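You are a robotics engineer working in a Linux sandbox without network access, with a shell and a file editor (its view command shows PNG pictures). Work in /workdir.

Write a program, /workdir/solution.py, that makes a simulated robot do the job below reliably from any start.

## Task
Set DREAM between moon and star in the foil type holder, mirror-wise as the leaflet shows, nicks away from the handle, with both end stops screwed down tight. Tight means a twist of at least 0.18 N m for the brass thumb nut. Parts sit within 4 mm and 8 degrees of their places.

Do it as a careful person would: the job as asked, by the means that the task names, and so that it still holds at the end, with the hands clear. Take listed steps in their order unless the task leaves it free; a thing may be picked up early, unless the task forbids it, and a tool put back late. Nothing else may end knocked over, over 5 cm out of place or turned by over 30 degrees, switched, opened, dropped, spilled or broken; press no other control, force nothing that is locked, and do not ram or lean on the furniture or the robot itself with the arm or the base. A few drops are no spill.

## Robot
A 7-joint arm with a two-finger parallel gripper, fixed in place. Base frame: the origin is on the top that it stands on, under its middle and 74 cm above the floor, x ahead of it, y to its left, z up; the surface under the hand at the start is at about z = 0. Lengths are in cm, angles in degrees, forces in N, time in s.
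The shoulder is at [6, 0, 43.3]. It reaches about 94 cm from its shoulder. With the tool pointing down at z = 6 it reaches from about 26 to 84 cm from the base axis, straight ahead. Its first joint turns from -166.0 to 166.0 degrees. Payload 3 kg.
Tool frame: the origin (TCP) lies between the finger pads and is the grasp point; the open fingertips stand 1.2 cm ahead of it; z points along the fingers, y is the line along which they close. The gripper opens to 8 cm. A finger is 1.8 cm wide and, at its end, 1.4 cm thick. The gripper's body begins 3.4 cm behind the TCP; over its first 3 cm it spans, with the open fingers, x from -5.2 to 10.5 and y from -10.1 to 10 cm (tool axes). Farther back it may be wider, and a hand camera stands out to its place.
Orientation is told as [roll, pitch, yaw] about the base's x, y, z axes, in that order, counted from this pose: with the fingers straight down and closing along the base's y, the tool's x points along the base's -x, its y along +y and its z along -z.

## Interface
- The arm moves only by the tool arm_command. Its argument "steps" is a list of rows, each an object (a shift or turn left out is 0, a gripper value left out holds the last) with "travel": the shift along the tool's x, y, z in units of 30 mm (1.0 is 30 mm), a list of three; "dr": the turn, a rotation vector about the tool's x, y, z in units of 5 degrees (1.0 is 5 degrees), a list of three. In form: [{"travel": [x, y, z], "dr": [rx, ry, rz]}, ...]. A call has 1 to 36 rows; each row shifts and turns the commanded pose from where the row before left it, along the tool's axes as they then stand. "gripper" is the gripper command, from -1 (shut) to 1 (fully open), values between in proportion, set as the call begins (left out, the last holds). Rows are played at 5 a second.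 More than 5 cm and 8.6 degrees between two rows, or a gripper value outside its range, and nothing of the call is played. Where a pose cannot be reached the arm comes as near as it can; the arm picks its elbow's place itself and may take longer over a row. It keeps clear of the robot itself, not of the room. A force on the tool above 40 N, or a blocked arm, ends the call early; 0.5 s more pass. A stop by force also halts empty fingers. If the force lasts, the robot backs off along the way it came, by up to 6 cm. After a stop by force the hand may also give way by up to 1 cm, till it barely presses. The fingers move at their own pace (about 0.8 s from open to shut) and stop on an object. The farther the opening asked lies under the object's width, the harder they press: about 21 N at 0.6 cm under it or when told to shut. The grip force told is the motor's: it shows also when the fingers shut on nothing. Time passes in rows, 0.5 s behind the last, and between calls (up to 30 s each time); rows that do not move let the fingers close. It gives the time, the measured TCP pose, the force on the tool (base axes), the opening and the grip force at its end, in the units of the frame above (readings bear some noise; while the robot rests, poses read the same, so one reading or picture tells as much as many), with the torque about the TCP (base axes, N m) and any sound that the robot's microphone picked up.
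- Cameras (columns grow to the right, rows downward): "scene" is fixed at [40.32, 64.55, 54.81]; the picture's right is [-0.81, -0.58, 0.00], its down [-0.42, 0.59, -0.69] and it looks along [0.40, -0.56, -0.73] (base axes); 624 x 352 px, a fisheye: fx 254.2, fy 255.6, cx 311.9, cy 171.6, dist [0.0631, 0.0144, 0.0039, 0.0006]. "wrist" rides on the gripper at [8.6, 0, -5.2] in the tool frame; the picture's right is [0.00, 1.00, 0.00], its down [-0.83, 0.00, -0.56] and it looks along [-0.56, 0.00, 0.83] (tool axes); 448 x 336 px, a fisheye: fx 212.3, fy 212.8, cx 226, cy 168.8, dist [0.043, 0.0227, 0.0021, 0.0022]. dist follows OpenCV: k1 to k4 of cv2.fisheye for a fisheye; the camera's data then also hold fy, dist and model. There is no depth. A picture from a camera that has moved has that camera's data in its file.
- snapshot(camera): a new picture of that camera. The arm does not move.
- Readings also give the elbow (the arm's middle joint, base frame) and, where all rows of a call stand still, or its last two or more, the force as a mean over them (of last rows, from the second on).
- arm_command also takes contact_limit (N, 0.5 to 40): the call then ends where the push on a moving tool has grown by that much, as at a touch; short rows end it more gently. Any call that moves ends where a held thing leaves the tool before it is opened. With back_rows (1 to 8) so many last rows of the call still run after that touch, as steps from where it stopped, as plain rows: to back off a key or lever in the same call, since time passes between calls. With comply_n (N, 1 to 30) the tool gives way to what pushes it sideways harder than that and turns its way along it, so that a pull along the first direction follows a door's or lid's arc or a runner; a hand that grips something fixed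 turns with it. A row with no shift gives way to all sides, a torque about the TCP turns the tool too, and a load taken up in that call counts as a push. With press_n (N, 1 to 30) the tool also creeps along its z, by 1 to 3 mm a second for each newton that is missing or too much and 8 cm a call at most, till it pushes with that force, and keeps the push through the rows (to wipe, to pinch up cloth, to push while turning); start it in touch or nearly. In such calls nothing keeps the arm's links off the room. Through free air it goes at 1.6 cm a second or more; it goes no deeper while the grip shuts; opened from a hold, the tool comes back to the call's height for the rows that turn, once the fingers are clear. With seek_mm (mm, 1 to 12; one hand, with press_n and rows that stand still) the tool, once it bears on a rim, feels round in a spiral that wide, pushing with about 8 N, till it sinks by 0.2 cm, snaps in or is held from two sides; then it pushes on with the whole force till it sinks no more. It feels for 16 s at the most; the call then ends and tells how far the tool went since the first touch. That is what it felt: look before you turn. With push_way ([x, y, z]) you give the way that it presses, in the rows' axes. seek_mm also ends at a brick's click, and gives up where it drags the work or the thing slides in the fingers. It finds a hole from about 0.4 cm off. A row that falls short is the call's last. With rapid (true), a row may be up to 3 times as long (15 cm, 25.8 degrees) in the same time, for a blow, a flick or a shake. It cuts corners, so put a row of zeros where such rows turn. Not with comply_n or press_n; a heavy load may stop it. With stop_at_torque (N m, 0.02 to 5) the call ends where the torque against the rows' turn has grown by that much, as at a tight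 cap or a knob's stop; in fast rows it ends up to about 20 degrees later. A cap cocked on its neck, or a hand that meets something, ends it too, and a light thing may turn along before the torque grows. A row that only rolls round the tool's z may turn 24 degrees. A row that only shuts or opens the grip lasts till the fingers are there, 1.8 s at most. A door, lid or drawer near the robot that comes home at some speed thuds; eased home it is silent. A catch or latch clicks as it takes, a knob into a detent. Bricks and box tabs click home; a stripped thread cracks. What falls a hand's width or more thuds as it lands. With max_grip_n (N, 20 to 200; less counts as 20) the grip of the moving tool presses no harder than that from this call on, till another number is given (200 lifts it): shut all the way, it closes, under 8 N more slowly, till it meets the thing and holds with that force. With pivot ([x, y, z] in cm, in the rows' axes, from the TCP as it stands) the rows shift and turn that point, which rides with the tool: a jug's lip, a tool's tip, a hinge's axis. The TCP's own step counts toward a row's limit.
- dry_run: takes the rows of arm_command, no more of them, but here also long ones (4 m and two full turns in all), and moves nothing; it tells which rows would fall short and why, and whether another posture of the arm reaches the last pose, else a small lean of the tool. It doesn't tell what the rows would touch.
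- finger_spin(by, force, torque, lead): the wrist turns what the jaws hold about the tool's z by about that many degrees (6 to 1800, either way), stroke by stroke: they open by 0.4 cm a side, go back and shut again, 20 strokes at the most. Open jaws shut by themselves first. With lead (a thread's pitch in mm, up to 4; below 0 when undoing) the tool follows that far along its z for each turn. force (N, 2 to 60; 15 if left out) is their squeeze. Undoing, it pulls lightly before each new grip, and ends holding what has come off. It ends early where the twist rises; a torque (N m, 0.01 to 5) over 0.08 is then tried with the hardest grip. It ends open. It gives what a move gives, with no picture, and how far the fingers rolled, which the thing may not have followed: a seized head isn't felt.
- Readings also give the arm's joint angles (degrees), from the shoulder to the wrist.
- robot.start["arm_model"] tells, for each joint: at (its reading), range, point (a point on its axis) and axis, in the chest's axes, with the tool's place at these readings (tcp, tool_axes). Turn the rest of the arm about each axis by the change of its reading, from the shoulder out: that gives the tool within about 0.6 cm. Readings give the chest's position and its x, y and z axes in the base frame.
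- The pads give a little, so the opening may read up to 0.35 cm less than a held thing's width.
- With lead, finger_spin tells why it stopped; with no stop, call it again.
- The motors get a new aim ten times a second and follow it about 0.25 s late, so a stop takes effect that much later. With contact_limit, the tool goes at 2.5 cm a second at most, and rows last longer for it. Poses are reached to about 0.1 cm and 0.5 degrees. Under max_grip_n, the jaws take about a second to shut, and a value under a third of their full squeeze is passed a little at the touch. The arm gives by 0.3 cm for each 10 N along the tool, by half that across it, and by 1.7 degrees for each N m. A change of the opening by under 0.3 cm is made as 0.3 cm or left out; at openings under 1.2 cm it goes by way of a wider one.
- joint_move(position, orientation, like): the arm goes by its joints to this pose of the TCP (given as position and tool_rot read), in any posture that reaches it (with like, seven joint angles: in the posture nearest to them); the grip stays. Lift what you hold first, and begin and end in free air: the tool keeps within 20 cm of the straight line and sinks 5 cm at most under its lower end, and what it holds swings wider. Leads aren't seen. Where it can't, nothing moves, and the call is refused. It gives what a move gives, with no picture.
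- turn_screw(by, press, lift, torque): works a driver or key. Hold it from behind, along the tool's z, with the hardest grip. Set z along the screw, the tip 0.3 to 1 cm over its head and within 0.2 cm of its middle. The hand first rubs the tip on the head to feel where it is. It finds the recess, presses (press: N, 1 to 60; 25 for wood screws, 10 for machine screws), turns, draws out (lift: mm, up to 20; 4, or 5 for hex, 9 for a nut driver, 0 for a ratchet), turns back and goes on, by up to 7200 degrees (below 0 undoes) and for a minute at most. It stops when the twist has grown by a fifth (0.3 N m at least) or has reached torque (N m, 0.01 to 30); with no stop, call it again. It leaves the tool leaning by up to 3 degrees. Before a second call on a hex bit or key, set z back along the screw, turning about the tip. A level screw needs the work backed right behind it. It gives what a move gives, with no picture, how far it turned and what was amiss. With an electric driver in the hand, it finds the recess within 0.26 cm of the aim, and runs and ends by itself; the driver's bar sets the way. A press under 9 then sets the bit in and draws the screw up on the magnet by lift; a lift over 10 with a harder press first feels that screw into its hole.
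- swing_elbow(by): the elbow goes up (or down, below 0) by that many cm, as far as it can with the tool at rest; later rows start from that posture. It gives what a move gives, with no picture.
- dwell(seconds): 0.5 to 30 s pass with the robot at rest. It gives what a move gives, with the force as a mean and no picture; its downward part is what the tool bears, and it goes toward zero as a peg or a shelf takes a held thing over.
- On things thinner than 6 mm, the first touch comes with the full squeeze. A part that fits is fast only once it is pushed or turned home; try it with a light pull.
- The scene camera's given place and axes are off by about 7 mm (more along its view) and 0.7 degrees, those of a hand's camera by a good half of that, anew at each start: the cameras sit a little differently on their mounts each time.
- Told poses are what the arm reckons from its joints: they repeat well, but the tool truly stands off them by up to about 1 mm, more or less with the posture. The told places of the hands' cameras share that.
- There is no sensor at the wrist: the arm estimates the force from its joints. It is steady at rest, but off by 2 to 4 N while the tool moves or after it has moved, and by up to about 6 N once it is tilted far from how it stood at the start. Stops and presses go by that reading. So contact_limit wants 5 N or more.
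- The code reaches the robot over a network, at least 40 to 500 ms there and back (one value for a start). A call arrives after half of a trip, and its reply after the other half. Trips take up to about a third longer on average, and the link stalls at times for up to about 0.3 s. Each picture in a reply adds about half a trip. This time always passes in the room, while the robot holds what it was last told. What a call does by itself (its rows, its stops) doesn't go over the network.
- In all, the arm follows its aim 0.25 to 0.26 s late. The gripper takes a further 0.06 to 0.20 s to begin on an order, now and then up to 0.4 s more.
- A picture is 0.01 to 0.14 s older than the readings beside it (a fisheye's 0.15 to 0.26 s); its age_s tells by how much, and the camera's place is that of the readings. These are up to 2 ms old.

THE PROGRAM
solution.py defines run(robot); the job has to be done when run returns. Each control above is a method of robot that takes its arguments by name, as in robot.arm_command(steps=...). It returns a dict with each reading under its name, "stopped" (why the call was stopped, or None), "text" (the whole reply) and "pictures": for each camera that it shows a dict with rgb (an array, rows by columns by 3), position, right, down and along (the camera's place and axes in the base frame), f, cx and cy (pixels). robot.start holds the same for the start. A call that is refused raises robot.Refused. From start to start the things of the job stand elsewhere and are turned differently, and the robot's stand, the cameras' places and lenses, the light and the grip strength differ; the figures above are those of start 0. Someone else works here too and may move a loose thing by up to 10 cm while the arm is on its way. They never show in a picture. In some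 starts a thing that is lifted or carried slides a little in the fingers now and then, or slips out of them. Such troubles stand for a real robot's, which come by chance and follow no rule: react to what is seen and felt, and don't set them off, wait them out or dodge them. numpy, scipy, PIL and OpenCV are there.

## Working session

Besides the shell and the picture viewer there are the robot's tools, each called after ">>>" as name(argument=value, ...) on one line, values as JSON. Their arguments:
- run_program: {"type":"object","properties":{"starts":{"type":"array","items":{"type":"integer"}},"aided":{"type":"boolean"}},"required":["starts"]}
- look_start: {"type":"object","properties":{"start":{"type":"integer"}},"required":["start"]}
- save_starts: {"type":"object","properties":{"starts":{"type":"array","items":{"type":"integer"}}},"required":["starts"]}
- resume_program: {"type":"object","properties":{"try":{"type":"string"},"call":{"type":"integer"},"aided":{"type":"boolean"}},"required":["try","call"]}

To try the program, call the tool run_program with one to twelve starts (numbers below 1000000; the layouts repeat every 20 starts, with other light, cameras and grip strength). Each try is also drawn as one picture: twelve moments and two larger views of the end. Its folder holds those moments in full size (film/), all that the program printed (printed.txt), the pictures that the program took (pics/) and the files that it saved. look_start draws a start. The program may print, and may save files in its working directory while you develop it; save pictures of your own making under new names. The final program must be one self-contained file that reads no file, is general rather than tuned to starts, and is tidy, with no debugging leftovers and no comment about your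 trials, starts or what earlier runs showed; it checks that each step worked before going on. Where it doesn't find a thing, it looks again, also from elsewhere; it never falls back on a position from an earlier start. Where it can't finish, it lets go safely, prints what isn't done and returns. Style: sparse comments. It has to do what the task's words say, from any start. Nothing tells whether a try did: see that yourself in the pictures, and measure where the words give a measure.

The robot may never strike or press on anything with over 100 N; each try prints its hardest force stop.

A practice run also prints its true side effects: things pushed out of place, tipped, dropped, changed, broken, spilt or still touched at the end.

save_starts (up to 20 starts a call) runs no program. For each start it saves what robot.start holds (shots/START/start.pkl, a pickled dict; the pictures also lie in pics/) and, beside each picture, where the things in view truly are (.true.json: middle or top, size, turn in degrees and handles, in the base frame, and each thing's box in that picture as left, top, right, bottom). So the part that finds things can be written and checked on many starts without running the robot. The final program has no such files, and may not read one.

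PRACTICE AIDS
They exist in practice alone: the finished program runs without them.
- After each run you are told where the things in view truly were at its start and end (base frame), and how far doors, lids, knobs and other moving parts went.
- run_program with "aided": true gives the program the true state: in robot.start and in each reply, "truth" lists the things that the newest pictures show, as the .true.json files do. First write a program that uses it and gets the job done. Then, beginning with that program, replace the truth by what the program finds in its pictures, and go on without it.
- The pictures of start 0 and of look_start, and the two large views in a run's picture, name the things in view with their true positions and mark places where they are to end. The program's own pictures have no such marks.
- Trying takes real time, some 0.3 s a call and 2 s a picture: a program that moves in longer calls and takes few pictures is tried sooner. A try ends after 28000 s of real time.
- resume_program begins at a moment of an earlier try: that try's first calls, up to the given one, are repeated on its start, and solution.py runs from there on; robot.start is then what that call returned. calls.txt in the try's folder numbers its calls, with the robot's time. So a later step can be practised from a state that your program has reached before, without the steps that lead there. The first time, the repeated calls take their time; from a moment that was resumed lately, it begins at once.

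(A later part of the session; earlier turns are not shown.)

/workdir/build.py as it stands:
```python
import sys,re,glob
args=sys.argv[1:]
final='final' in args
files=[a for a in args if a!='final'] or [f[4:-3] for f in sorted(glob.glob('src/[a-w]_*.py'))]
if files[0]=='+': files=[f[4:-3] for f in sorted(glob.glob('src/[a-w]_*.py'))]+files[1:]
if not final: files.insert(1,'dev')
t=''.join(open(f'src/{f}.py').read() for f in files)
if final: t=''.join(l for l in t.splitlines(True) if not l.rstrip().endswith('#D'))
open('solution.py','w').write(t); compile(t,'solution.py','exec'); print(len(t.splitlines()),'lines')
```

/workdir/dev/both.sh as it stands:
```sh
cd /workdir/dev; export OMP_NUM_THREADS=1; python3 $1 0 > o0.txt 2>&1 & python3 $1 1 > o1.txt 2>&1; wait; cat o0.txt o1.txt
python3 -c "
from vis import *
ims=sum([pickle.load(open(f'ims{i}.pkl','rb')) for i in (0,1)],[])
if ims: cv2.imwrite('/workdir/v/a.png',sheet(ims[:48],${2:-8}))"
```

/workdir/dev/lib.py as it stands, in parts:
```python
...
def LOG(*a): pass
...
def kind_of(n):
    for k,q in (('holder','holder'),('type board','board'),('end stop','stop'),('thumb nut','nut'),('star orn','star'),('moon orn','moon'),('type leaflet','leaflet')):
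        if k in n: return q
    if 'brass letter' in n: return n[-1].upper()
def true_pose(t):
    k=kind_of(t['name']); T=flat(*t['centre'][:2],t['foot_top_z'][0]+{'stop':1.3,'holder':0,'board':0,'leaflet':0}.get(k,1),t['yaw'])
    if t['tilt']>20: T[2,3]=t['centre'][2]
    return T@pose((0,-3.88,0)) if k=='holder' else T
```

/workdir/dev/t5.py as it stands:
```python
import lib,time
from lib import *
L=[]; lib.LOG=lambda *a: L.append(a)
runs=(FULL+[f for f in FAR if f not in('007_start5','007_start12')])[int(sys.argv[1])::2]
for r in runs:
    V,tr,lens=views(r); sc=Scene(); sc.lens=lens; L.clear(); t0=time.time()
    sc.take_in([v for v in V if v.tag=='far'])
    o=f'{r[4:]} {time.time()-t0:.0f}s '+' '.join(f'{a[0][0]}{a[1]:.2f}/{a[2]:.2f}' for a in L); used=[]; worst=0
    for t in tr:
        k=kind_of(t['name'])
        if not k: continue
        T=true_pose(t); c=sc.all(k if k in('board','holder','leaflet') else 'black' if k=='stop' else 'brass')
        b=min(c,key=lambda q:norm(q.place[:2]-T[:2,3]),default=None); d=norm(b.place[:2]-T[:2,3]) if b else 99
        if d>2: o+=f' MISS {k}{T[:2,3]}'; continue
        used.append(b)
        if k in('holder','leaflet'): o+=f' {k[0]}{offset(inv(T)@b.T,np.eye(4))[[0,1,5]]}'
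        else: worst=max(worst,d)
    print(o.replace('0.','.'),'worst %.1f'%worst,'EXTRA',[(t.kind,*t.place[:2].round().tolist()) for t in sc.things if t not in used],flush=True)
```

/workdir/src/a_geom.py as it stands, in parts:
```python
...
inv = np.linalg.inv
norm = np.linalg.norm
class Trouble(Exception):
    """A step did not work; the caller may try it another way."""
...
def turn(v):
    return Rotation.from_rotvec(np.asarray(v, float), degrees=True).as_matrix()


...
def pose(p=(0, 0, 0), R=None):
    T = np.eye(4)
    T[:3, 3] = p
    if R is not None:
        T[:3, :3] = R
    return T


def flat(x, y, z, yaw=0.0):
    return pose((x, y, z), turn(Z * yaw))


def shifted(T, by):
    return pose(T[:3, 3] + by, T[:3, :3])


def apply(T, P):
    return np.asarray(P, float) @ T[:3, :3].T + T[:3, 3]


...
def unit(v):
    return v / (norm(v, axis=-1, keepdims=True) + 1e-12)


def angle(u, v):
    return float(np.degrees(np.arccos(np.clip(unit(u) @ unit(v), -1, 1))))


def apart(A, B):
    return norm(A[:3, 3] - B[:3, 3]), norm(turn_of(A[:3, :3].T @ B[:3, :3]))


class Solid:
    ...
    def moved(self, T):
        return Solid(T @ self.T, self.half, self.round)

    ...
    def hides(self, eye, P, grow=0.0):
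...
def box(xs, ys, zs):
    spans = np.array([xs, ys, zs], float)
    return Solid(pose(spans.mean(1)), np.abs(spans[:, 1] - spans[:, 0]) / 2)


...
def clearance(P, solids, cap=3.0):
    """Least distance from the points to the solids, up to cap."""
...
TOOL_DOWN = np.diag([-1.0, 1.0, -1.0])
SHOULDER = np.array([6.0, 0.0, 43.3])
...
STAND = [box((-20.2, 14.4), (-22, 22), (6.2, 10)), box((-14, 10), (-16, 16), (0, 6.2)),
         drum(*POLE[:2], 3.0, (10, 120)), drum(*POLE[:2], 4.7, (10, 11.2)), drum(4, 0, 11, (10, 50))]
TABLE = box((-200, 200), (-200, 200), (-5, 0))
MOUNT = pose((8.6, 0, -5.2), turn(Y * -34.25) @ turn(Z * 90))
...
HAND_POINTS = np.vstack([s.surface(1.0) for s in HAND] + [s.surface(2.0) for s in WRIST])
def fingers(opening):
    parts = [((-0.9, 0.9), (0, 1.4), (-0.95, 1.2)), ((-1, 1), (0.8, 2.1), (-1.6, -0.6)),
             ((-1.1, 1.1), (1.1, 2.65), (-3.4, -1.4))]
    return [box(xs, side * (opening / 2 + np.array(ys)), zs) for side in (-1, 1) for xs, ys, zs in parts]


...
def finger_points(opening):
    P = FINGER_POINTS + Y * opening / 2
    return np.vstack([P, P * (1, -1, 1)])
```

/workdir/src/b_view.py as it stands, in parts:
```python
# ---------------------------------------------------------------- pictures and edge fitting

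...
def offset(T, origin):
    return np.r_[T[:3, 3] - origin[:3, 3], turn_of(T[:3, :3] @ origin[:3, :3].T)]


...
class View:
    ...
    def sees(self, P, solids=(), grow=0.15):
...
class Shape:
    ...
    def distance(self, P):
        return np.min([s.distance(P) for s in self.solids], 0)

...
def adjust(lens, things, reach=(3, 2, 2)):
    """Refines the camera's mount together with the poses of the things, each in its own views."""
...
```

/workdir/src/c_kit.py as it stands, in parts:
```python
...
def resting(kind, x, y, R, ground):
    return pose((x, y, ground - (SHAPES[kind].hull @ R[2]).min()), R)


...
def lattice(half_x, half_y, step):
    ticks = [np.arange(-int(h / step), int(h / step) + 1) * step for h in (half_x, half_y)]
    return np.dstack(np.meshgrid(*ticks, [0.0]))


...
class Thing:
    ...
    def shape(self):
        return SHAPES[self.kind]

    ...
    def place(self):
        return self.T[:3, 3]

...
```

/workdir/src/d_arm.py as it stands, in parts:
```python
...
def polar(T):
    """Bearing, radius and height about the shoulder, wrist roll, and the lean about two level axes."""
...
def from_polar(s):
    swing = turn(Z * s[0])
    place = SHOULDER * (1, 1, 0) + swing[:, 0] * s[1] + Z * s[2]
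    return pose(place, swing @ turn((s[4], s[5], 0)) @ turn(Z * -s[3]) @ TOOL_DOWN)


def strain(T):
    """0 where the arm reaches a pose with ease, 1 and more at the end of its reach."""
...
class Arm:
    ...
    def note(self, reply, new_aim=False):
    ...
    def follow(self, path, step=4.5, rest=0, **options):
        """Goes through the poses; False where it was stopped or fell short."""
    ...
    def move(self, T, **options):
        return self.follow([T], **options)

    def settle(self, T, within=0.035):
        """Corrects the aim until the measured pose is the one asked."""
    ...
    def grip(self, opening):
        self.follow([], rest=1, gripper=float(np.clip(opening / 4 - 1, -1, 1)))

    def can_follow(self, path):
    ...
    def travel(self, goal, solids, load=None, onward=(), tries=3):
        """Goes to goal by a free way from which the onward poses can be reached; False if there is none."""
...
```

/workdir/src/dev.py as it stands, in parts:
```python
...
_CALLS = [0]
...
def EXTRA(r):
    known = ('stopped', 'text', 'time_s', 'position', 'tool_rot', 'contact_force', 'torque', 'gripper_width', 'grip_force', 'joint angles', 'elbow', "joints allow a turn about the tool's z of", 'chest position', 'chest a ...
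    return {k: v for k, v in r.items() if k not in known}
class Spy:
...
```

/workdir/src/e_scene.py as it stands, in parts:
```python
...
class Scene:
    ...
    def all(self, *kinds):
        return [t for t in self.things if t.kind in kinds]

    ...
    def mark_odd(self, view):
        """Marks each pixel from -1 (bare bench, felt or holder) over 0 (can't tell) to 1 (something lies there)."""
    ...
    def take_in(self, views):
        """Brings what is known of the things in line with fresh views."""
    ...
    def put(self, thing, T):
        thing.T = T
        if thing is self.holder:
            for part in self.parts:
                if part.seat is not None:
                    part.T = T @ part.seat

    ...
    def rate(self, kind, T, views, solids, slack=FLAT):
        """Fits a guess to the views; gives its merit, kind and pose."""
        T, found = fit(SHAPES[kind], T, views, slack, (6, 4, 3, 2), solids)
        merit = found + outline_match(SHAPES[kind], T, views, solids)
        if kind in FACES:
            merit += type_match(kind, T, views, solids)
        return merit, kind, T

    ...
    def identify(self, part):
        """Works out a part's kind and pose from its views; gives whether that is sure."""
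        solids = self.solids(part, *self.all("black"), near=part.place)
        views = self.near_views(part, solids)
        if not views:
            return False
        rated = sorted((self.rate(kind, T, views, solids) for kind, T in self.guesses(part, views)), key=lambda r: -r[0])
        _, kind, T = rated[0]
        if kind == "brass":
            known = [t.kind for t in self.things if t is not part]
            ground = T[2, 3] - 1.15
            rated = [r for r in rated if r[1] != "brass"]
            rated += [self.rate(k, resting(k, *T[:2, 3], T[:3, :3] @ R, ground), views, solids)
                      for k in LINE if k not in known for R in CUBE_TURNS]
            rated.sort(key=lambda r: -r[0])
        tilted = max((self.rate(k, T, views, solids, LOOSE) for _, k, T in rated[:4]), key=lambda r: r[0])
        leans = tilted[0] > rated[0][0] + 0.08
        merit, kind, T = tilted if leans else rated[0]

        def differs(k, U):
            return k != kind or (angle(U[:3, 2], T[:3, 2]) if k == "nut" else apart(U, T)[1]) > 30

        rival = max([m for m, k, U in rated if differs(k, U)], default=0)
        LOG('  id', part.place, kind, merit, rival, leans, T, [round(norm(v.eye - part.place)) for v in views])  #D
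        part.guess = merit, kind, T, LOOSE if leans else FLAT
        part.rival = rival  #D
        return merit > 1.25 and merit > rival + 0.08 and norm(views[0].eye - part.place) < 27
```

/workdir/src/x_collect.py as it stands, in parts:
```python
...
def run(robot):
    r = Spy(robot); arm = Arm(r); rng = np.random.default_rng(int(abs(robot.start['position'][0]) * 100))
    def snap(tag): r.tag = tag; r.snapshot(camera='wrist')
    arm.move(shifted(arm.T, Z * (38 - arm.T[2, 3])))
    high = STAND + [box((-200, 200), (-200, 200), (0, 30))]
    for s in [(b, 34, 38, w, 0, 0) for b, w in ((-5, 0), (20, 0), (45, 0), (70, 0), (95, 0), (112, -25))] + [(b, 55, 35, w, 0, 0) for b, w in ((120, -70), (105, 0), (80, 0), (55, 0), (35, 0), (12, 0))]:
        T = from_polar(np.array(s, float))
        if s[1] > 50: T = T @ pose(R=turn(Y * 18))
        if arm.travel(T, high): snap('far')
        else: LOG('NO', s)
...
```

```bash
cd /workdir
python3 - <<'E'
t=open('src/e_scene.py').read()
a=t.index("        part.guess = merit")
t=t[:a]+'''        part.guess = merit, kind, T, LOOSE if leans else FLAT  #D
        part.rival = rival  #D
        close = [v.eye - part.place for v in views if norm(v.eye - part.place) < 27]
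        spread = max([angle(a, b) for a in close for b in close], default=-1)
        tilt = angle(T[:3, 2], Z)
        if merit < 0.85 and part.looks:
            self.things.remove(part)
        elif (merit > 1.25 and merit > rival + 0.1 and spread >= (0 if tilt < 3 else 35) and (tilt < 135 or len(close) > 2)
              or merit > 1.05 and part.looks > 3 and kind != "brass"):
            part.kind, part.T, part.views, part.slack = kind, T, views, LOOSE if leans else FLAT
            return True
        return False

    def confirm(self, part, views, slack):
        """Refines a part's pose in fresh views; False if it is not there."""
        solids = self.solids(part, near=part.place)
        T, _ = fit(part.shape, part.T, views, slack, (10, 7), solids)
        merit, _, T = max((self.rate(part.kind, U, views, solids, slack) for U in (part.T, T)), key=lambda r: r[0])
        LOG('  confirm', part.kind, merit, offset(T, part.T))  #D
        if merit > 1.0:
            part.T = T
        return merit > 1.0


'''
t=t.replace("np.random","np.random")
open('src/e_scene.py','w').write(t)
E
cat > src/f_plan.py <<'E'
# ---------------------------------------------------------------- choosing grasps and viewpoints

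HOVER = 4.5
SIDES = np.vstack([np.eye(3), -np.eye(3)])


def effort(A, B):
    return norm((polar(A) - polar(B)) * (0.7, 1, 1, 0.15, 0.2, 0.2)) / 60


def hand_room(T, opening, solids):
    """Room round the hand; the fingers need less of it than the body."""
    tips = clearance(apply(T, finger_points(opening)), solids, 1.0)
    return tips if tips < 0 else min(tips, clearance(apply(T, HAND_POINTS), solids, 1.3) - 0.3)


class Grasp:
    """A pose of the tool in a part's frame."""

    def __init__(self, shape, hold, closing, down, lean, depth):
        approach = turn(closing * lean) @ down
        T = pose(hold - approach * depth, np.column_stack([np.cross(closing, approach), closing, approach]))
        x, y, z = apply(inv(T), shape.hull).T
        between = y[(np.abs(x) < 0.95) & (z < 1.2)]
        self.T = shifted(T, closing * (between.min() + between.max()) / 2)
        self.width, self.closing, self.down, self.lean = np.ptp(between), closing, down, lean
        self.cost = abs(lean) / 25 + depth


def grasps(part):
    up = part.T[2, :3]
    down = SIDES[np.argmin(SIDES @ up)]
    closings = [side for side in SIDES if abs(side @ down) < 0.5]
    if part.kind == "nut" and down[2]:
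        closings = [turn(Z * a)[0] for a in range(0, 360, 15)]
    elif part.kind == "nut":
        down = -unit(up * (1, 1, 0))
        closings = [np.cross(down, Z), np.cross(Z, down), Z, -Z]
    for closing in closings:
        hold, depths = np.zeros(3), (0.75, 1.2, 1.45)
        if part.kind == "nut":
            hold, depths = Z * 0.4, (0.45, 0.8, 1.2) if down[2] or closing[2] else (0.45, 0.8)
        elif part.kind == "stop":
            hold, depths = np.abs(closing) @ [(0, 0, -0.7), (-1.9, 0, -0.25), (-0.4, 0, -1)], (0.45, 0.8, 1.2)
        for lean, depth in itertools.product((0, 10, 20, 27, 34, 41, 48, 55), depths):
            for sign in {lean, -lean}:
                yield Grasp(part.shape, hold, closing, down, sign, depth)


def way_in(part, T, grasp, solids, margin):
    """Opening and direction with which the hand gets to and from the part at T; None if there is no room."""
    tool = T @ grasp.T
    own = [s.moved(T) for s in part.shape.solids]
    if strain(tool) > 1 or clearance(apply(tool, HAND_POINTS), own, 0.4) < 0.3:
        return None
    body = apply(T, part.shape.skin)
    for play in (1.4, 0.8):
        opening = min(grasp.width + play, 8)
        if hand_room(tool, opening, solids) > margin:
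            for way in (unit(Z - tool[:3, 2]), -tool[:3, 2], Z)[:3 if angle(tool[:3, 2], -Z) > 3 else 1]:
                if strain(shifted(tool, way * HOVER)) < 1.05 and all(
                        hand_room(shifted(tool, way * d), opening, solids) > margin
                        and clearance(body + way * d, solids, 0.2) > -0.1 for d in (0.7, 1.5, 3, HOVER)):
                    return opening, way
    return None


def rests(kind, grasp):
    """Turns in which a grasped part can be set down, the most upright first."""
    downs = [turn(grasp.closing * a) @ grasp.down for a in (0, 90, -90)]
    downs = [d for d in downs if angle(d, grasp.T[:3, 2]) < 60 and not (kind == "stop" and max(d[0], d[2]) > 0.5)]
    for down in sorted(downs, key=lambda d: round(d[2], 2)):
        yield np.array([np.cross(down, grasp.closing), grasp.closing, -down])


def viewpoints(target, distance, tool, earlier, slope):
    """Tool poses for a look at target, the handiest first; a look from a new side counts for more."""
    options = []
    aims = [(0, -0.05, 1), (0, -0.5, 1), (0.55, -0.2, 1), (-0.55, -0.2, 1)]
    for yaw, lean, aim, far in itertools.product(range(0, 360, 20), (0, 18, 34, 50, -15), aims, (1, 1.4)):
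        R = turn(Z * yaw) @ TOOL_DOWN @ turn(Y * lean)
        T = pose(target - R @ apply(MOUNT, unit(np.array(aim)) * distance * far), R)
        if strain(T) < 0.9:
            sight = (T @ MOUNT)[:3, 3] - target
            stale = sum(max(0, 1 - angle(sight, v.eye - target) / 70) for v in earlier)
            cost = effort(tool, T) + strain(T) + abs(angle(sight, Z) - slope) / 25 + 3 * stale + norm(aim[:2]) + 3 * far
            options.append((cost, T))
    return [T for _, T in sorted(options, key=lambda o: o[0])]


E
cat > src/g_job.py <<'E'
# ---------------------------------------------------------------- the job

SHOWN = np.array([0.5, 0.5, 0.1, 0.1, 0.1, 5])
GAP = 0.04


def type_seats():
    """Both ends of the line are packed toward their stops, which leaves the slack to the R."""
    inner, seats, ends = STUD_X - HOLE_X - 3.2, {}, []
    for side, kinds in ((-1, LINE[:4]), (1, LINE[:4:-1])):
        edge = inner
        for kind in kinds:
            edge -= GAP + FACES[kind][0]
            seats[kind] = flat(side * (edge + FACES[kind][0] / 2), 0, FLOOR + 1)
        ends.append(side * edge)
    seats["R"] = flat(np.mean(ends), 0, FLOOR + 1)
    return seats


class Job:
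    def __init__(self, robot):
        self.robot, self.arm, self.scene = robot, Arm(robot), Scene()
        self.held = self.grasp = None
        self.missed = []

    # ---- looking

    def room(self, *without):
        beyond = [box((-150, 150), (12, 80), (0, 30)).moved(t.T) for t in self.scene.all("leaflet")]
        return STAND + [TABLE] + beyond + self.scene.solids(self.held, *without)

    def snap(self):
        picture = self.robot.snapshot(camera="wrist")["pictures"]["wrist"]
        view = View(picture, self.arm.T, self.arm.opening, self.scene.lens)
        view.scene = {t: t.solids for t in self.scene.things if t is not self.held}
        if self.scene.holder and not self.held:
            self.scene.mark_odd(view)
        return view

    def go(self, T, onward=()):
        load = apply(inv(self.grasp.T), self.held.shape.skin) if self.held else None
        return self.arm.travel(T, self.room(), load, onward)

    def look_at(self, target, distance, earlier=(), slope=15):
        solids, tries = self.room(), 0
        screens = STAND + [s for t in self.scene.all("leaflet") for s in t.solids]
        for T in viewpoints(target, distance, self.arm.T, earlier, slope):
            eye = (T @ MOUNT)[:3, 3]
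            if tries < 6 and not any(s.hides(eye, target[None], 0.8)[0] for s in screens) \
                    and clearance(apply(T, np.vstack([HAND_POINTS, finger_points(8)])), solids) > 1.8:
                if self.go(T):
                    return self.snap()
                tries += 1
        return None

    def survey(self):
        arm = self.arm
        arm.grip(8)
        if not self.scene.things:
            arm.move(shifted(arm.T, Z * max(38 - arm.T[2, 3], 0)))
        solids = self.room() if self.scene.things else STAND + [box((-200, 200), (-200, 200), (0, 30))]
        inner = [(b, 34, 38, roll, 0) for b, roll in ((0, 0), (30, 0), (60, 0), (90, 0), (112, -25))]
        outer = [(b, 55, 35, 0, 18) for b in (105, 75, 45, 25, 8)]
        views = []
        for *state, lean in inner + outer:
            if arm.travel(from_polar(np.r_[state, 0, 0]) @ pose(R=turn(Y * lean)), solids):
                views.append(self.snap())
        if not views:
            raise Trouble("the arm cannot look round")
        self.scene.take_in(views)

    def look_round(self, place):
        views = []
        for _ in range(2):
            view = self.look_at(np.r_[place[:2], 1.0], 28, views)
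            views += [view] if view else []
        if views:
            self.scene.take_in(views)

    def inspect(self, part):
        earlier = [v for v in part.views if norm(v.eye - part.place) < 27]
        view = self.look_at(part.place, 14 if earlier else 17, earlier, 42 if earlier else 18)
        part.looks += 1 if view else 3
        for other in self.scene.things[:] if view else []:
            if norm(view.eye - other.place) < 27 and view.sees(other.place[None] + Z)[0]:
                other.views.append(view)
                if other.kind in ("brass", "black"):
                    self.scene.identify(other)

    def inspect_all(self):
        while unknown := [p for p in self.scene.all("brass", "black") if p.looks < 5]:
            bearing = polar(self.arm.T)[0]
            self.inspect(min(unknown, key=lambda p: abs(polar(p.T)[0] - bearing)))

    def get_bearings(self):
        scene = self.scene
        for _ in range(2):
            if not scene.holder:
                self.survey()
        if not scene.holder:
            raise Trouble("the holder is not to be seen")
        for board in scene.all("board"):
            P = apply(board.T, lattice(10, 10, 2).reshape(-1, 3) + Z * 2)
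            steep = [v.sees(P) & (unit(v.eye - P)[:, 2] > 0.65) for v in board.views]
            if np.any(steep, 0).mean() < 0.8:
                self.look_round(board.place)
        self.inspect_all()
        known = [t for t in scene.things if t.kind not in ("brass", "black", "leaflet")]
        for view in {v for t in known for v in t.views}:
            view.scene = {t: t.solids for t in scene.things}
        adjust(scene.lens, known)
        LOG('mount', offset(scene.lens.fix, np.eye(4)))  #D
        for t in scene.things: LOG('  thing', t.kind, t.T)  #D

    def find(self, kind, near):
        """The loose part of that kind that lies nearest; looks round for it if none is known."""
        scene = self.scene
        places = self.missed[::-1] + [t.place for t in scene.all("board", "holder")]
        searches = [lambda place=place: self.look_round(place) for place in places]
        for search in [lambda: None, *searches[:len(self.missed)], self.survey, *searches]:
            search()
            self.inspect_all()
            loose = [p for p in scene.all(kind) if p.seat is None]
            if loose:
                return min(loose, key=lambda p: norm(p.place - near))
        raise Trouble(f"the {kind} is not to be found")

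    def lose(self, part, place, why):
        if part in self.scene.things:
            self.scene.things.remove(part)
        self.missed = [*self.missed[-1:], np.array(place)]
        raise Trouble(f"the {part.kind} {why}")

    def pair_of_views(self):
        """A view from here and, where there is room, one from straight above the point under the fingers."""
        here, views = self.arm.aim, [self.snap()]
        for back in (7, 4):
            aside = shifted(here, -back * unit(here[:3, 0] * (1, 1, 0)) + Z * 0.5)
            if hand_room(aside, self.arm.opening, self.room()) > 0.6 and self.arm.can_follow([aside]):
                self.arm.move(aside, rest=2)
                views.append(self.snap())
                self.arm.move(here)
                break
        return views

    def place_holder(self, views):
        """Measures the holder as the arm sees it in its present posture."""
        scene, holder = self.scene, self.scene.holder
        solids = scene.solids(holder, self.held)
        T, found = fit(holder.shape, holder.T, views, SHOWN, (8, 5, 3, 2, 2), solids)
        LOG('  holder', found, offset(T, holder.T))  #D
        if found < 0.3 or apart(T, holder.T)[0] > 0.7:
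            return False
        scene.put(holder, T)
        return True

    # ---- taking up and setting down

    def fits_seat(self, part, grasp, seat):
        """Whether the part can be put on its seat with this grasp."""
        if grasp.down[2] > -0.5 or abs(grasp.lean) > (0 if part.kind == "nut" else 28):
            return False
        if part.kind == "nut":
            return grasp.T[2, 3] < 1.3
        tool = self.scene.holder.T @ seat @ grasp.T
        neighbours = [s for p in self.scene.parts if p.seat is not None for s in p.solids]
        return (abs(grasp.closing[1]) > 0.5 and strain(tool) < 0.8
                and all(hand_room(shifted(tool, Z * up), grasp.width + 0.8, self.room(part)) > 0.2 for up in (0, 2, 4))
                and clearance(apply(tool, finger_points(grasp.width - 0.4)), neighbours) > -0.03)

    def plans(self, part, seat):
        """Grasps with their opening and way in; those that bring the part nearest to its seat come first."""
        solids, options = self.room(part), []
        for grasp in grasps(part):
            tool = part.T @ grasp.T
            rest = next(rests(part.kind, grasp), None)
            if strain(tool) < 1 and rest is not None:
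                room = hand_room(tool, grasp.width + 0.8, solids)
                if room > 0.1:
                    direct = self.fits_seat(part, grasp, seat)
                    cost = grasp.cost + strain(tool) + effort(self.arm.T, tool) / 3 + 12 * max(0.3 - room, 0)
                    if direct and part.kind == "stop":
                        cost -= 0.7 * grasp.T[0, 0]
                    options.append((cost + 4 * (not direct) + 7 * (1 - rest[2, 2]), grasp))
        for _, grasp in sorted(options, key=lambda o: o[0]):
            way = way_in(part, part.T, grasp, solids, 0.25) or way_in(part, part.T, grasp, solids, 0.1)
            if way:
                yield grasp, *way

    def take(self, part, seat):
        arm = self.arm
        for grasp, opening, way in itertools.islice(self.plans(part, seat), 14):
            tool = part.T @ grasp.T
            LOG('take', part.kind, part.T, 'close', grasp.closing, 'lean', grasp.lean, grasp.T[:3, 3], opening)  #D
            if self.go(shifted(tool, way * HOVER), [tool]):
                break
        else:
            raise Trouble(f"the {part.kind} is out of the hand's reach")
        arm.grip(opening)
        before = part.T
        exact = part.kind in ("nut", "stop") and self.fits_seat(part, grasp, seat)
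        views = self.pair_of_views() if exact else [self.snap()]
        if not self.scene.confirm(part, views, SHOWN * (1, 1, len(views) - 0.7, 1, 1, 1)):
            self.lose(part, part.place, "is no longer where it was")
        tool = part.T @ grasp.T
        if apart(before, part.T)[0] > 0.8 or hand_room(tool, opening, self.room(part)) < -0.1:
            raise Trouble(f"the {part.kind} has shifted")
        arm.move(shifted(tool, way * 3))
        if not arm.move(tool, contact_limit=9):
            arm.move(shifted(tool, way * HOVER))
            self.lose(part, part.place, "could not be reached")
        arm.settle(tool, 0.06)
        arm.grip(0)
        at = inv(part.T) @ arm.T
        grasp.T = pose(at[:3, 3] + grasp.closing * (grasp.closing @ (grasp.T - at)[:3, 3]), grasp.T[:3, :3])
        if abs(arm.opening - grasp.width + 0.1) > 0.4:
            arm.grip(opening)
            arm.move(shifted(tool, way * HOVER))
            self.lose(part, part.place, "is not between the fingers")
        self.held, self.grasp = part, grasp
        if not arm.follow([shifted(arm.aim, Z * 0.25), shifted(tool, way * HOVER)], step=1.5):
            raise Trouble(f"the {part.kind} did not come up")

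    def check_hold(self, view):
        """Measures how the part sits in the fingers; gives how far it has slid."""
        part, R = self.held, view.tool[:3, :3]
        before = view.tool @ inv(self.grasp.T)
        frame = np.kron(np.eye(2), R)
        results = []
        for slack, reach in (((0.2, 0.03, 0.03, 0.3, 0.5, 0.5), (4, 3, 2, 2)), ((0.6, 0.05, 0.6, 1, 12, 1), (14, 10, 7, 4, 3, 2))):
            results.append(fit(part.shape, before, [view], frame / np.square(slack) @ frame.T, reach))
        T, found = results[1] if results[1][1] > results[0][1] + 0.08 else results[0]
        LOG('  hold', results[0][1], results[1][1], *[offset(inv(view.tool) @ r[0], inv(self.grasp.T)) for r in results])  #D
        self.grasp.T = inv(T) @ view.tool
        view.load = [s.moved(T) for s in part.shape.solids]
        return found > 0.3

    def let_go(self, way=Z, play=0.9):
        arm, part = self.arm, self.held
        part.T = arm.T @ inv(self.grasp.T)
        arm.grip(min(self.grasp.width + play, 8))
        self.held = None
        arm.move(shifted(arm.aim, way * HOVER), step=1.5, rest=2)

    def free_spots(self):
        holder = self.scene.holder
        P = apply(holder.T, lattice(28, 20, 2).reshape(-1, 3)) * (1, 1, 0)
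        room = np.min([s.distance(P + Z * z) for s in self.room() if s is not TABLE for z in (0.5, 8)], 0)
        radius = norm((P - SHOULDER)[:, :2], axis=1)
        merit = np.minimum(room, 12) - 0.15 * norm(P - holder.place, axis=1) - 0.5 * np.maximum(np.abs(radius - 47) - 7, 0)
        merit[room < 5] = -np.inf
        for _ in range(3):
            if np.isfinite(merit.max()):
                spot = P[merit.argmax()]
                merit[norm(P - spot, axis=1) < 9] = -np.inf
                yield spot

    def set_down(self, seat):
        """Puts the held part on a free spot, as upright as the grasp allows, to take it anew."""
        arm, part, grasp, solids = self.arm, self.held, self.grasp, self.room()
        options = []
        for rest, (rank, spot), yaw, tip in itertools.product(
                rests(part.kind, grasp), enumerate(self.free_spots()), range(0, 360, 20), (0, 6, -6, 12, -12)):
            T = resting(part.kind, *spot[:2], turn(Z * yaw) @ turn(Y * tip) @ rest, 0.04)
            tool = T @ grasp.T
            cost = 7 * (1 - rest[2, 2]) + rank + abs(tip) / 5 + effort(arm.T, tool) + 2 * strain(tool) + abs(polar(tool)[4]) / 30
            options.append((cost, T, resting(part.kind, *spot[:2], turn(Z * yaw) @ rest, 0)))
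        ways = ((T, lying, way_in(part, T, grasp, solids, 0.1)) for _, T, lying in sorted(options, key=lambda o: o[0]))
        for T, lying, (opening, way) in itertools.islice((w for w in ways if w[2]), 10):
            tool = T @ grasp.T
            LOG('set down', T)  #D
            if self.go(shifted(tool, way * HOVER), [tool]):
                self.check_hold(self.snap())
                T = shifted(tool, Z * 0) @ inv(grasp.T)
                tool = resting(part.kind, *T[:2, 3], T[:3, :3], 0.03) @ grasp.T
                arm.move(shifted(tool, way * 1.5))
                arm.move(tool, step=0.3, contact_limit=7)
                self.let_go(way, opening - grasp.width)
                part.T, part.slack = pose(np.r_[part.place[:2], lying[2, 3]], lying[:3, :3]), FLAT
                if not self.scene.confirm(part, [self.snap()], FLAT):
                    self.lose(part, part.place, "did not stay as it was set down")
                return
        raise Trouble(f"there is no place to set the {part.kind} down")

    # ---- fitting the parts

    def bring_over(self, seat, height):
        """Carries the held part over its seat and measures both there; False if the grasp will not do."""
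        holder = self.scene.holder
        tool = holder.T @ seat @ self.grasp.T
        if not self.go(shifted(tool, Z * height), [tool]):
            return False
        views = self.pair_of_views() if self.held.kind in ("nut", "stop") else [self.snap()]
        if not self.check_hold(views[0]):
            return False
        for view in views[1:]:
            view.load = [s.moved(view.tool @ inv(self.grasp.T)) for s in self.held.shape.solids]
        if not self.place_holder(views):
            raise Trouble("the holder has moved")
        return True

    def set_type(self, part, seat):
        arm = self.arm
        if not self.bring_over(seat, 3.6):
            return False
        H = self.scene.holder.T
        tool = shifted(H @ seat @ self.grasp.T, Z * 0.04)
        aside = H[:3, 0] * (0 if part.kind == "R" else -0.3 * np.sign(seat[0, 3] - 2))
        arm.move(shifted(tool, aside + Z * 2.6), rest=1)
        arm.settle(shifted(tool, aside + Z * 2.6), 0.05)
        if not arm.follow([shifted(tool, aside + Z * 0.08), shifted(tool, Z * 0.06), tool], step=0.5, contact_limit=8):
            LOG('  blocked', offset(arm.T, tool))  #D
            if arm.T[2, 3] > tool[2, 3] + 0.2:
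                arm.move(shifted(tool, Z * 3.6))
                return False
        arm.settle(tool, 0.05)
        self.let_go()
        return True

    def set_stop(self, part, seat):
        arm = self.arm
        if not self.bring_over(seat, 3.6):
            return False
        tool = shifted(self.scene.holder.T @ seat @ self.grasp.T, Z * 0.04)
        over = shifted(tool, Z * (STUD_TOP - PLATE_TOP + 0.15))
        arm.move(over, rest=1)
        arm.settle(over, 0.025)
        if not arm.move(shifted(arm.aim, tool[:3, 3] - over[:3, 3]), step=0.2, contact_limit=7, rest=2):
            LOG('  blocked', offset(arm.T, tool))  #D
        self.check_hold(self.snap())
        self.let_go()
        return True

    def set_nut(self, part, seat):
        arm, holder = self.arm, self.scene.holder
        solids = self.room()
        turns = [seat @ flat(0, 0, 0, a) for a in range(0, 360, 15)]
        seat = min(turns, key=lambda S: abs(polar(holder.T @ S @ self.grasp.T)[3] + 45) / 100
                   - 5 * min(hand_room(holder.T @ S @ self.grasp.T, 3.4, solids), 0.4))
        if not self.bring_over(seat, 3.6):
            return False
        tool = holder.T @ seat @ self.grasp.T
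        over = shifted(tool, Z * (STUD_TOP - PLATE_TOP - FOOT + 0.2))
        arm.move(over, rest=1)
        arm.settle(over, 0.025)
        LOG('NUT OVER', _CALLS[0], tool)
        arm.move(shifted(arm.aim, Z * -0.7), step=0.1, contact_limit=6, rest=2)
        self.snap()
        for _ in range(6):
            r = self.robot.finger_spin(by=1800, torque=0.25, lead=0.8)
            arm.note(r, True)
            LOG(r['text'] if _ == 0 else EXTRA(r), r['stopped'], arm.T, r['time_s'])
            self.snap()
            if arm.T[2, 3] < tool[2, 3] + 0.1: break
        self.let_go()
        return True

    def fit_part(self, kind, seat):
        setter = {"stop": self.set_stop, "nut": self.set_nut}.get(kind, self.set_type)
        for _ in range(7):
            try:
                if not self.held:
                    self.take(self.find(kind, (self.scene.holder.T @ seat)[:3, 3]), seat)
                part = self.held
                if self.fits_seat(part, self.grasp, seat) and setter(part, seat):
                    part.seat = inv(self.scene.holder.T) @ part.T
                    view = self.snap()
                    self.place_holder([view])
                    self.scene.confirm(part, [view], FLAT)
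                    part.seat = inv(self.scene.holder.T) @ part.T
                    LOG('SEATED', kind, offset(part.seat, seat), self.arm.reply['time_s'])  #D
                    return
                self.set_down(seat)
            except Trouble as trouble:
                LOG('TROUBLE', trouble)  #D
                if self.held and self.arm.opening < self.grasp.width - 0.5:
                    self.scene.things.remove(self.held)
                    self.missed.append(self.arm.T[:3, 3])
                    self.held = None
                    self.arm.grip(5)
        raise Trouble(f"the {kind} could not be fitted")

    def work(self):
        self.get_bearings()
        for yaw in (0, 180):
            self.fit_part("stop", flat(0, 0, 0, yaw) @ flat(STUD_X - HOLE_X, 0, PLATE_TOP + 1.3))
        for yaw in (180, 0):
            self.fit_part("nut", flat(0, 0, 0, yaw) @ flat(STUD_X, 0, PLATE_TOP + FOOT + 1))
        for kind, seat in type_seats().items():
            self.fit_part(kind, seat)


def run(robot):
    robot = Spy(robot)  #D
    job = Job(robot)
    try:
        job.work()
    except Trouble as trouble:
        print(trouble)
E
python3 build.py && cat > dev/t8.py <<'E'
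# which first grasp does the planner choose for every part of every layout (true poses)?
import lib,time,re,ast
from lib import *
lay={}
for l in open('/workdir/tab.txt'):
    if l.startswith('=='): cur=lay.setdefault(int(l.split()[1]),[]); continue
    m=re.match(r'\s+(.*?)\s+(\(.*\)) (\[.*\]) (\S+) (\S+)',l)
    if m and kind_of(m[1]):
        c,s=ast.literal_eval(m[2]),ast.literal_eval(m[3]); cur.append(dict(name=m[1],centre=c,yaw=float(m[4]),tilt=float(m[5]),foot_top_z=[1.2 if c[2]-s[2]/2>.6 else 0]))
class A: T=from_polar(np.array([45,45,20,0,0,0.]))
for n in list(lay)[int(sys.argv[1])::2]:
    j=Job.__new__(Job); j.arm=A; j.scene=Scene(); j.held=None; t0=time.time()
    j.scene.things=[Thing(kind_of(t['name']),true_pose(t)) for t in lay[n] if t['tilt']<20]
    if not j.scene.holder: print(n,'no holder'); continue
    o=f'{n}:'
    for p in j.scene.parts:
        if p.kind in 'KLP': continue
        S=[flat(0,0,0,y)@flat(11,0,2.1) for y in (0,180)]
        seat=type_seats().get(p.kind,min(S,key=lambda s:norm((j.scene.holder.T@s)[:3,3]-p.place)))
        pl=next(j.plans(p,seat),None)
        if pl is None: o+=f' {p.kind}:NONE{p.place[:2]}'; continue
        d=j.fits_seat(p,pl[0],seat)
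        if not d or pl[0].lean: o+=f' {p.kind}:{"" if d else "relay"}{pl[0].lean}'
    print(o,next(j.free_spots())[:2],'%.0fs'%(time.time()-t0),flush=True)
E
bash dev/both.sh t8.py
```

```text
1598 lines
0: E:relay0 M:relay0 R:relay20 moon:20 [45.   10.12] 3s
2: E:relay0 R:relay27 moon:20 star:relay-10 [45.   10.12] 6s
4: stop:relay0 A:10 M:relay0 R:relay48 moon:relay34 star:relay0 [46.    8.12] 6s
6: E:relay0 M:relay0 R:relay41 moon:NONE[-6.8 22.6] [46.    6.12] 4s
8: M:relay0 R:relay27 nut:relay34 moon:relay27 [45.   10.12] 4s
10: stop:relay0 E:relay-10 M:relay0 R:relay48 moon:NONE[-11.1  22.2] star:relay-20 [11.   42.12] 3s
12: E:relay0 M:relay0 R:relay34 nut:relay-20 moon:relay34 [45.   10.12] 5s
14: stop:relay0 E:relay0 R:relay34 moon:NONE[-12.9  23. ] [11.47 38.63] 4s
16: E:-20 M:relay0 R:relay27 nut:relay-20 moon:20 [45.   10.12] 3s
18: D:-10 M:relay0 R:relay27 nut:relay-27 moon:20 [45.   10.12] 3s
1: stop:relay0 A:10 E:-20 M:relay0 R:NONE[-17.3  23. ] moon:20 star:relay0 [44.   12.12] 2s
3: E:relay0 M:relay0 R:relay34 moon:relay34 [46.    6.12] 5s
5: stop:relay0 A:20 E:relay41 M:relay20 R:relay48 moon:NONE[-21.8   7.6] star:relay-10 [-0.07 46.71] 4s
7: D:relay-20 E:20 M:relay0 R:relay27 nut:relay27 moon:20 [45.   10.12] 4s
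9: E:-20 R:relay-20 nut:relay-20 moon:20 [45.   10.12] 3s
11: E:10 M:relay0 R:relay27 moon:20 [16.   42.12] 2s
13: E:relay0 M:relay0 R:relay-34 moon:20 [46.    8.12] 3s
15: M:relay0 R:relay27 nut:relay-20 moon:20 [16.   42.12] 3s
17: E:relay0 M:relay0 R:relay27 moon:20 star:relay-34 [45.   10.12] 5s
19: R:relay27 moon:20 [16.   42.12] 4s
```

>>> run_program(starts=[2])

```text
start 2: the program ran to its end; ended at 1157 s after 464 calls; force stops 0; side effects: none; picture: runs/009_start2/film.png
truly, at the start (base frame, cm): foil type holder middle [33.0, 30.0, 1.7], turned 0.0 degrees; star ornament middle [70.5, 15.5, 1.2], turned 172.0 degrees; brass letter m middle [-1.2, 32.8, 2.4], turned 176.0 degrees; brass letter a middle [62.7, 21.0, 2.4], turned -1.0 degrees; brass letter e middle [5.8, 32.0, 2.4], turned -1.0 degrees; brass letter r middle [-5.4, 26.6, 2.4], turned -13.0 degrees; brass letter d middle [72.6, 28.6, 2.4], turned -79.0 degrees; moon ornament middle [1.5, 25.8, 2.4], turned 80.0 degrees; black end stop middle [-3.1, 39.8, 2.5], turned 86.0 degrees; black end stop middle [64.5, 35.7, 2.5], turned 80.0 degrees; brass thumb nut middle [-9.5, 42.0, 1.0], turned 93.0 degrees; brass thumb nut middle [63.2, 47.6, 1.0], turned 126.0 degrees; brass letter p middle [69.7, 21.6, 2.4], turned 2.0 degrees; brass letter l middle [65.6, 28.0, 2.4], turned -172.0 degrees; second type board middle [69.0, 29.1, 0.6], turned 5.0 degrees
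truly, at the end (base frame, cm): foil type holder middle [33.0, 30.0, 1.7], turned 0.0 degrees; star ornament middle [26.5, 26.1, 3.6], turned 0.0 degrees; brass letter m middle [29.0, 26.1, 3.6], turned 0.0 degrees; brass letter a middle [31.4, 26.1, 3.6], turned 0.0 degrees; brass letter e middle [33.5, 26.1, 3.6], turned 0.0 degrees; brass letter r middle [35.6, 26.1, 3.6], turned 0.0 degrees; brass letter d middle [37.8, 26.1, 3.6], turned 0.0 degrees; moon ornament middle [39.8, 26.1, 3.6], turned 0.0 degrees; black end stop middle [22.1, 26.1, 2.3], turned 180.0 degrees; black end stop middle [44.0, 26.1, 2.3], turned 0.0 degrees; brass thumb nut middle [20.2, 26.1, 2.7], turned 79.0 degrees; brass thumb nut middle [45.8, 26.0, 2.7], turned -173.0 degrees; brass letter k middle [8.5, 24.9, 2.4], turned -7.0 degrees; foil type leaflet middle [38.2, 56.6, 13.3], turned -1.0 degrees; brass letter l middle [65.6, 28.0, 2.4], turned -172.0 degrees; first type board middle [2.4, 33.2, 0.6], turned -7.0 degrees
solution.py:989: RuntimeWarning: Mean of empty slice.
  views = [v for v in views if v.sees(P).mean() > 0.5 and norm(v.eye - thing.place) < 60]
  ret = ret.dtype.type(ret / rcount)
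```

```bash
cd /workdir && wc -l src/*
cd runs/009_start2; grep -v '  mv \|  id \|  thing' log.txt | cut -c1-330 | head -75
```

```text
  160 src/a_geom.py
  277 src/b_view.py
  112 src/c_kit.py
  153 src/d_arm.py
   35 src/dev.py
  372 src/e_scene.py
   90 src/f_plan.py
  399 src/g_job.py
   51 src/x_collect.py
 1649 total
32|2 board? 0.73 0.61 <[68.86,29.37,-0.0] yaw 4.7 up [0.0,0.0,1.0]>
32|2 board? 0.68 0.59 <[2.22,33.49,-0.0] yaw 173.0 up [0.0,0.0,1.0]>
32|2 board? 0.08 0.05 <[-16.76,7.8,-0.0] yaw 22.2 up [-0.0,-0.0,1.0]>
32|3 holder? 0.78 0.70 <[32.94,26.51,-0.0] yaw -0.2 up [0.0,-0.0,1.0]>
32|6 leaflet? 0.63 0.19 <[38.55,56.81,-0.0] yaw -0.3 up [-0.0,-0.0,1.0]>
47|23 mount [-0.33,-0.04,-0.56,-0.17,-0.25,-0.17]
47|23 take stop <[64.66,35.62,2.5] yaw 78.6 up [-0.0,-0.0,1.0]> close [0.0,1.0,0.0] lean 0 [-1.9,0.0,0.2] 3.90
55|23   confirm stop 1.83 [0.02,0.04,0.02,0.19,-0.05,1.4]
66|24   hold 0.77 0.79 [-0.08,0.0,0.0,-0.06,-0.2,-0.07] [-0.11,0.01,0.03,-0.2,-0.39,-0.0]
66|24   holder 0.70 [0.07,-0.08,0.02,-0.03,-0.05,-0.02]
69|24   hold 0.52 0.42 [-0.04,0.0,0.0,0.02,-0.04,-0.15] [0.53,-0.01,-0.24,0.63,1.3,-0.56]
72|24   holder 0.71 [0.1,0.02,0.03,-0.01,0.0,-0.19]
72|24   confirm stop 0.77 [-0.22,0.01,-0.0,-0.0,-0.0,-0.31]
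72|24 SEATED stop [0.07,0.02,0.15,0.06,-0.38,0.11] 103.30
72|24 take stop <[-2.81,39.9,2.5] yaw 86.3 up [0.0,-0.0,1.0]> close [-0.0,-1.0,-0.0] lean 0 [-1.9,0.0,0.2] 3.90
81|24   confirm stop 1.79 [-0.04,-0.04,-0.08,0.01,0.0,-0.32]
96|25   hold 0.65 0.73 [-0.1,0.01,-0.01,-0.0,0.41,0.05] [-0.07,0.02,-0.07,-0.02,1.1,-0.07]
96|25   holder 0.80 [-0.08,-0.04,-0.09,-0.02,-0.09,-0.09]
100|25   blocked [0.02,0.01,0.13,0.06,0.26,0.13]
101|25   hold 0.57 0.63 [0.01,0.01,-0.01,-0.03,0.37,-0.02] [0.04,0.01,-0.06,-0.26,1.01,-0.22]
104|25   holder 0.75 [-0.03,-0.02,0.09,-0.01,0.01,0.13]
104|25   confirm stop 0.86 [0.01,0.02,-0.0,-0.0,-0.0,0.02]
104|25 SEATED stop [0.02,0.01,0.19,0.09,0.63,0.15] 146.00
104|25 take nut <[-9.24,42.03,1.0] yaw -11.5 up [-0.0,0.0,1.0]> close [0.0,-1.0,0.0] lean 0 [0.0,0.0,0.85] 3.96
106|25 TROUBLE the arm stopped on its way (stopped in row 24: the arm was blocked (arm near the robot's body); the commanded pose is now the measured one)
106|26 take nut <[-9.24,42.03,1.0] yaw -11.5 up [-0.0,0.0,1.0]> close [0.0,-1.0,0.0] lean 0 [0.0,0.0,0.85] 3.96
114|26   confirm nut 1.71 [-0.12,0.07,-0.14,-0.0,-0.0,-2.46]
122|27   hold 0.70 0.77 [0.01,-0.01,-0.01,0.05,-0.18,0.01] [0.1,-0.02,-0.1,0.68,0.82,0.04]
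122|27   holder 0.85 [-0.19,0.12,-0.07,0.01,-0.0,0.36]
123|27 NUT OVER 123 <[20.16,26.1,3.18] yaw -14.9 up [0.01,-0.0,-1.0]>
126|27 time_s: 233.7
position: [20.34, 26.01, 4.8]
tool_rot: [0.2, 0.0, -175.8]
contact_force: [-0.4, -0.7, 1.2]
mean force: [-0.43, -0.7, 1.15]
torque: [0.0, -0.04, 0.02]
gripper_width: 3.88
grip_force: 0.0
joint angles: [74.0, 36.8, -19.3, 160.4, -37.0, -19.0, -90.6]
elbow: [15.6, 23.43, 64.0]
chest position: [0.01, -0.0, 43.31]
chest axes: [[1.0, 0.0, 0.0], [0.0, 1.0, 0.0], [0.0, 0.0, 1.0]]
stops so far: 1
fingers rolled: 400.0
strokes: 7 <[20.34,26.01,4.8] yaw 4.2 up [0.0,-0.0,-1.0]> 233.70
128|27 {'stops so far': 1, 'fingers rolled': 420.0, 'strokes': 7} <[20.31,26.0,4.54] yaw 3.4 up [0.0,-0.01,-1.0]> 296.20
130|27 {'stops so far': 1, 'fingers rolled': 420.0, 'strokes': 7} <[20.39,26.03,4.34] yaw 2.7 up [0.0,-0.01,-1.0]> 358.70
132|27 {'stops so far': 1, 'fingers rolled': 420.0, 'strokes': 7} <[20.36,26.01,4.14] yaw 2.0 up [0.0,-0.0,-1.0]> 421.90
134|27 {'stops so far': 1, 'fingers rolled': 420.0, 'strokes': 7} <[20.31,26.0,3.89] yaw 1.2 up [-0.01,-0.0,-1.0]> 483.30
136|27 {'stops so far': 1, 'fingers rolled': 82.0, 'strokes': 3} the twist at the wrist rose to the torque asked for <[20.39,25.99,3.77] yaw 32.1 up [-0.01,-0.01,-1.0]> 512.80
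140|27   holder 0.74 [0.04,-0.27,-0.06,0.05,-0.01,-0.32]
140|27   confirm nut 1.43 [0.05,0.3,-0.0,0.0,-0.0,-18.49]
140|27 SEATED nut [0.26,0.24,0.59,-1.77,0.13,-166.49] 515.50
140|28 take nut <[63.38,47.51,1.0] yaw 0.6 up [0.0,0.0,1.0]> close [0.0,-1.0,0.0] lean 0 [0.0,0.0,0.85] 3.96
144|28   confirm nut 1.69 [-0.04,-0.04,-0.05,0.01,-0.03,-1.68]
156|28   hold 0.86 0.87 [-0.06,0.0,0.0,0.06,-0.18,0.0] [-0.1,0.01,0.04,0.51,-0.33,0.02]
156|28   holder 0.53 [0.13,0.13,0.02,-0.0,-0.01,0.47]
160|28 NUT OVER 160 <[45.99,26.01,3.23] yaw -134.7 up [-0.0,-0.0,-1.0]>
163|28 time_s: 606.9
position: [45.91, 25.98, 5.12]
tool_rot: [0.0, 0.3, -115.0]
contact_force: [1.0, -1.2, 0.6]
mean force: [1.14, -1.04, 0.52]
torque: [0.24, -0.01, -0.11]
gripper_width: 3.95
grip_force: 0.0
joint angles: [59.0, 41.6, -17.5, 130.6, 53.3, 14.5, 108.4]
elbow: [21.99, 21.8, 61.7]
chest position: [0.01, -0.0, 43.31]
chest axes: [[1.0, 0.0, 0.0], [0.0, 1.0, 0.0], [0.0, 0.0, 1.0]]
stops so far: 1
fingers rolled: 1060.0
strokes: 7 <[45.91,25.98,5.12] yaw 65.0 up [0.0,0.0,-1.0]> 606.90
165|28 {'stops so far': 1, 'fingers rolled': 676.0, 'strokes': 6} <[45.83,25.92,4.89] yaw 167.5 up [0.0,0.01,-1.0]> 671.70
167|28 {'stops so far': 1, 'fingers rolled': 710.0, 'strokes': 7} <[46.4,25.87,4.81] yaw 177.0 up [0.01,0.02,-1.0]> 732.50
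```

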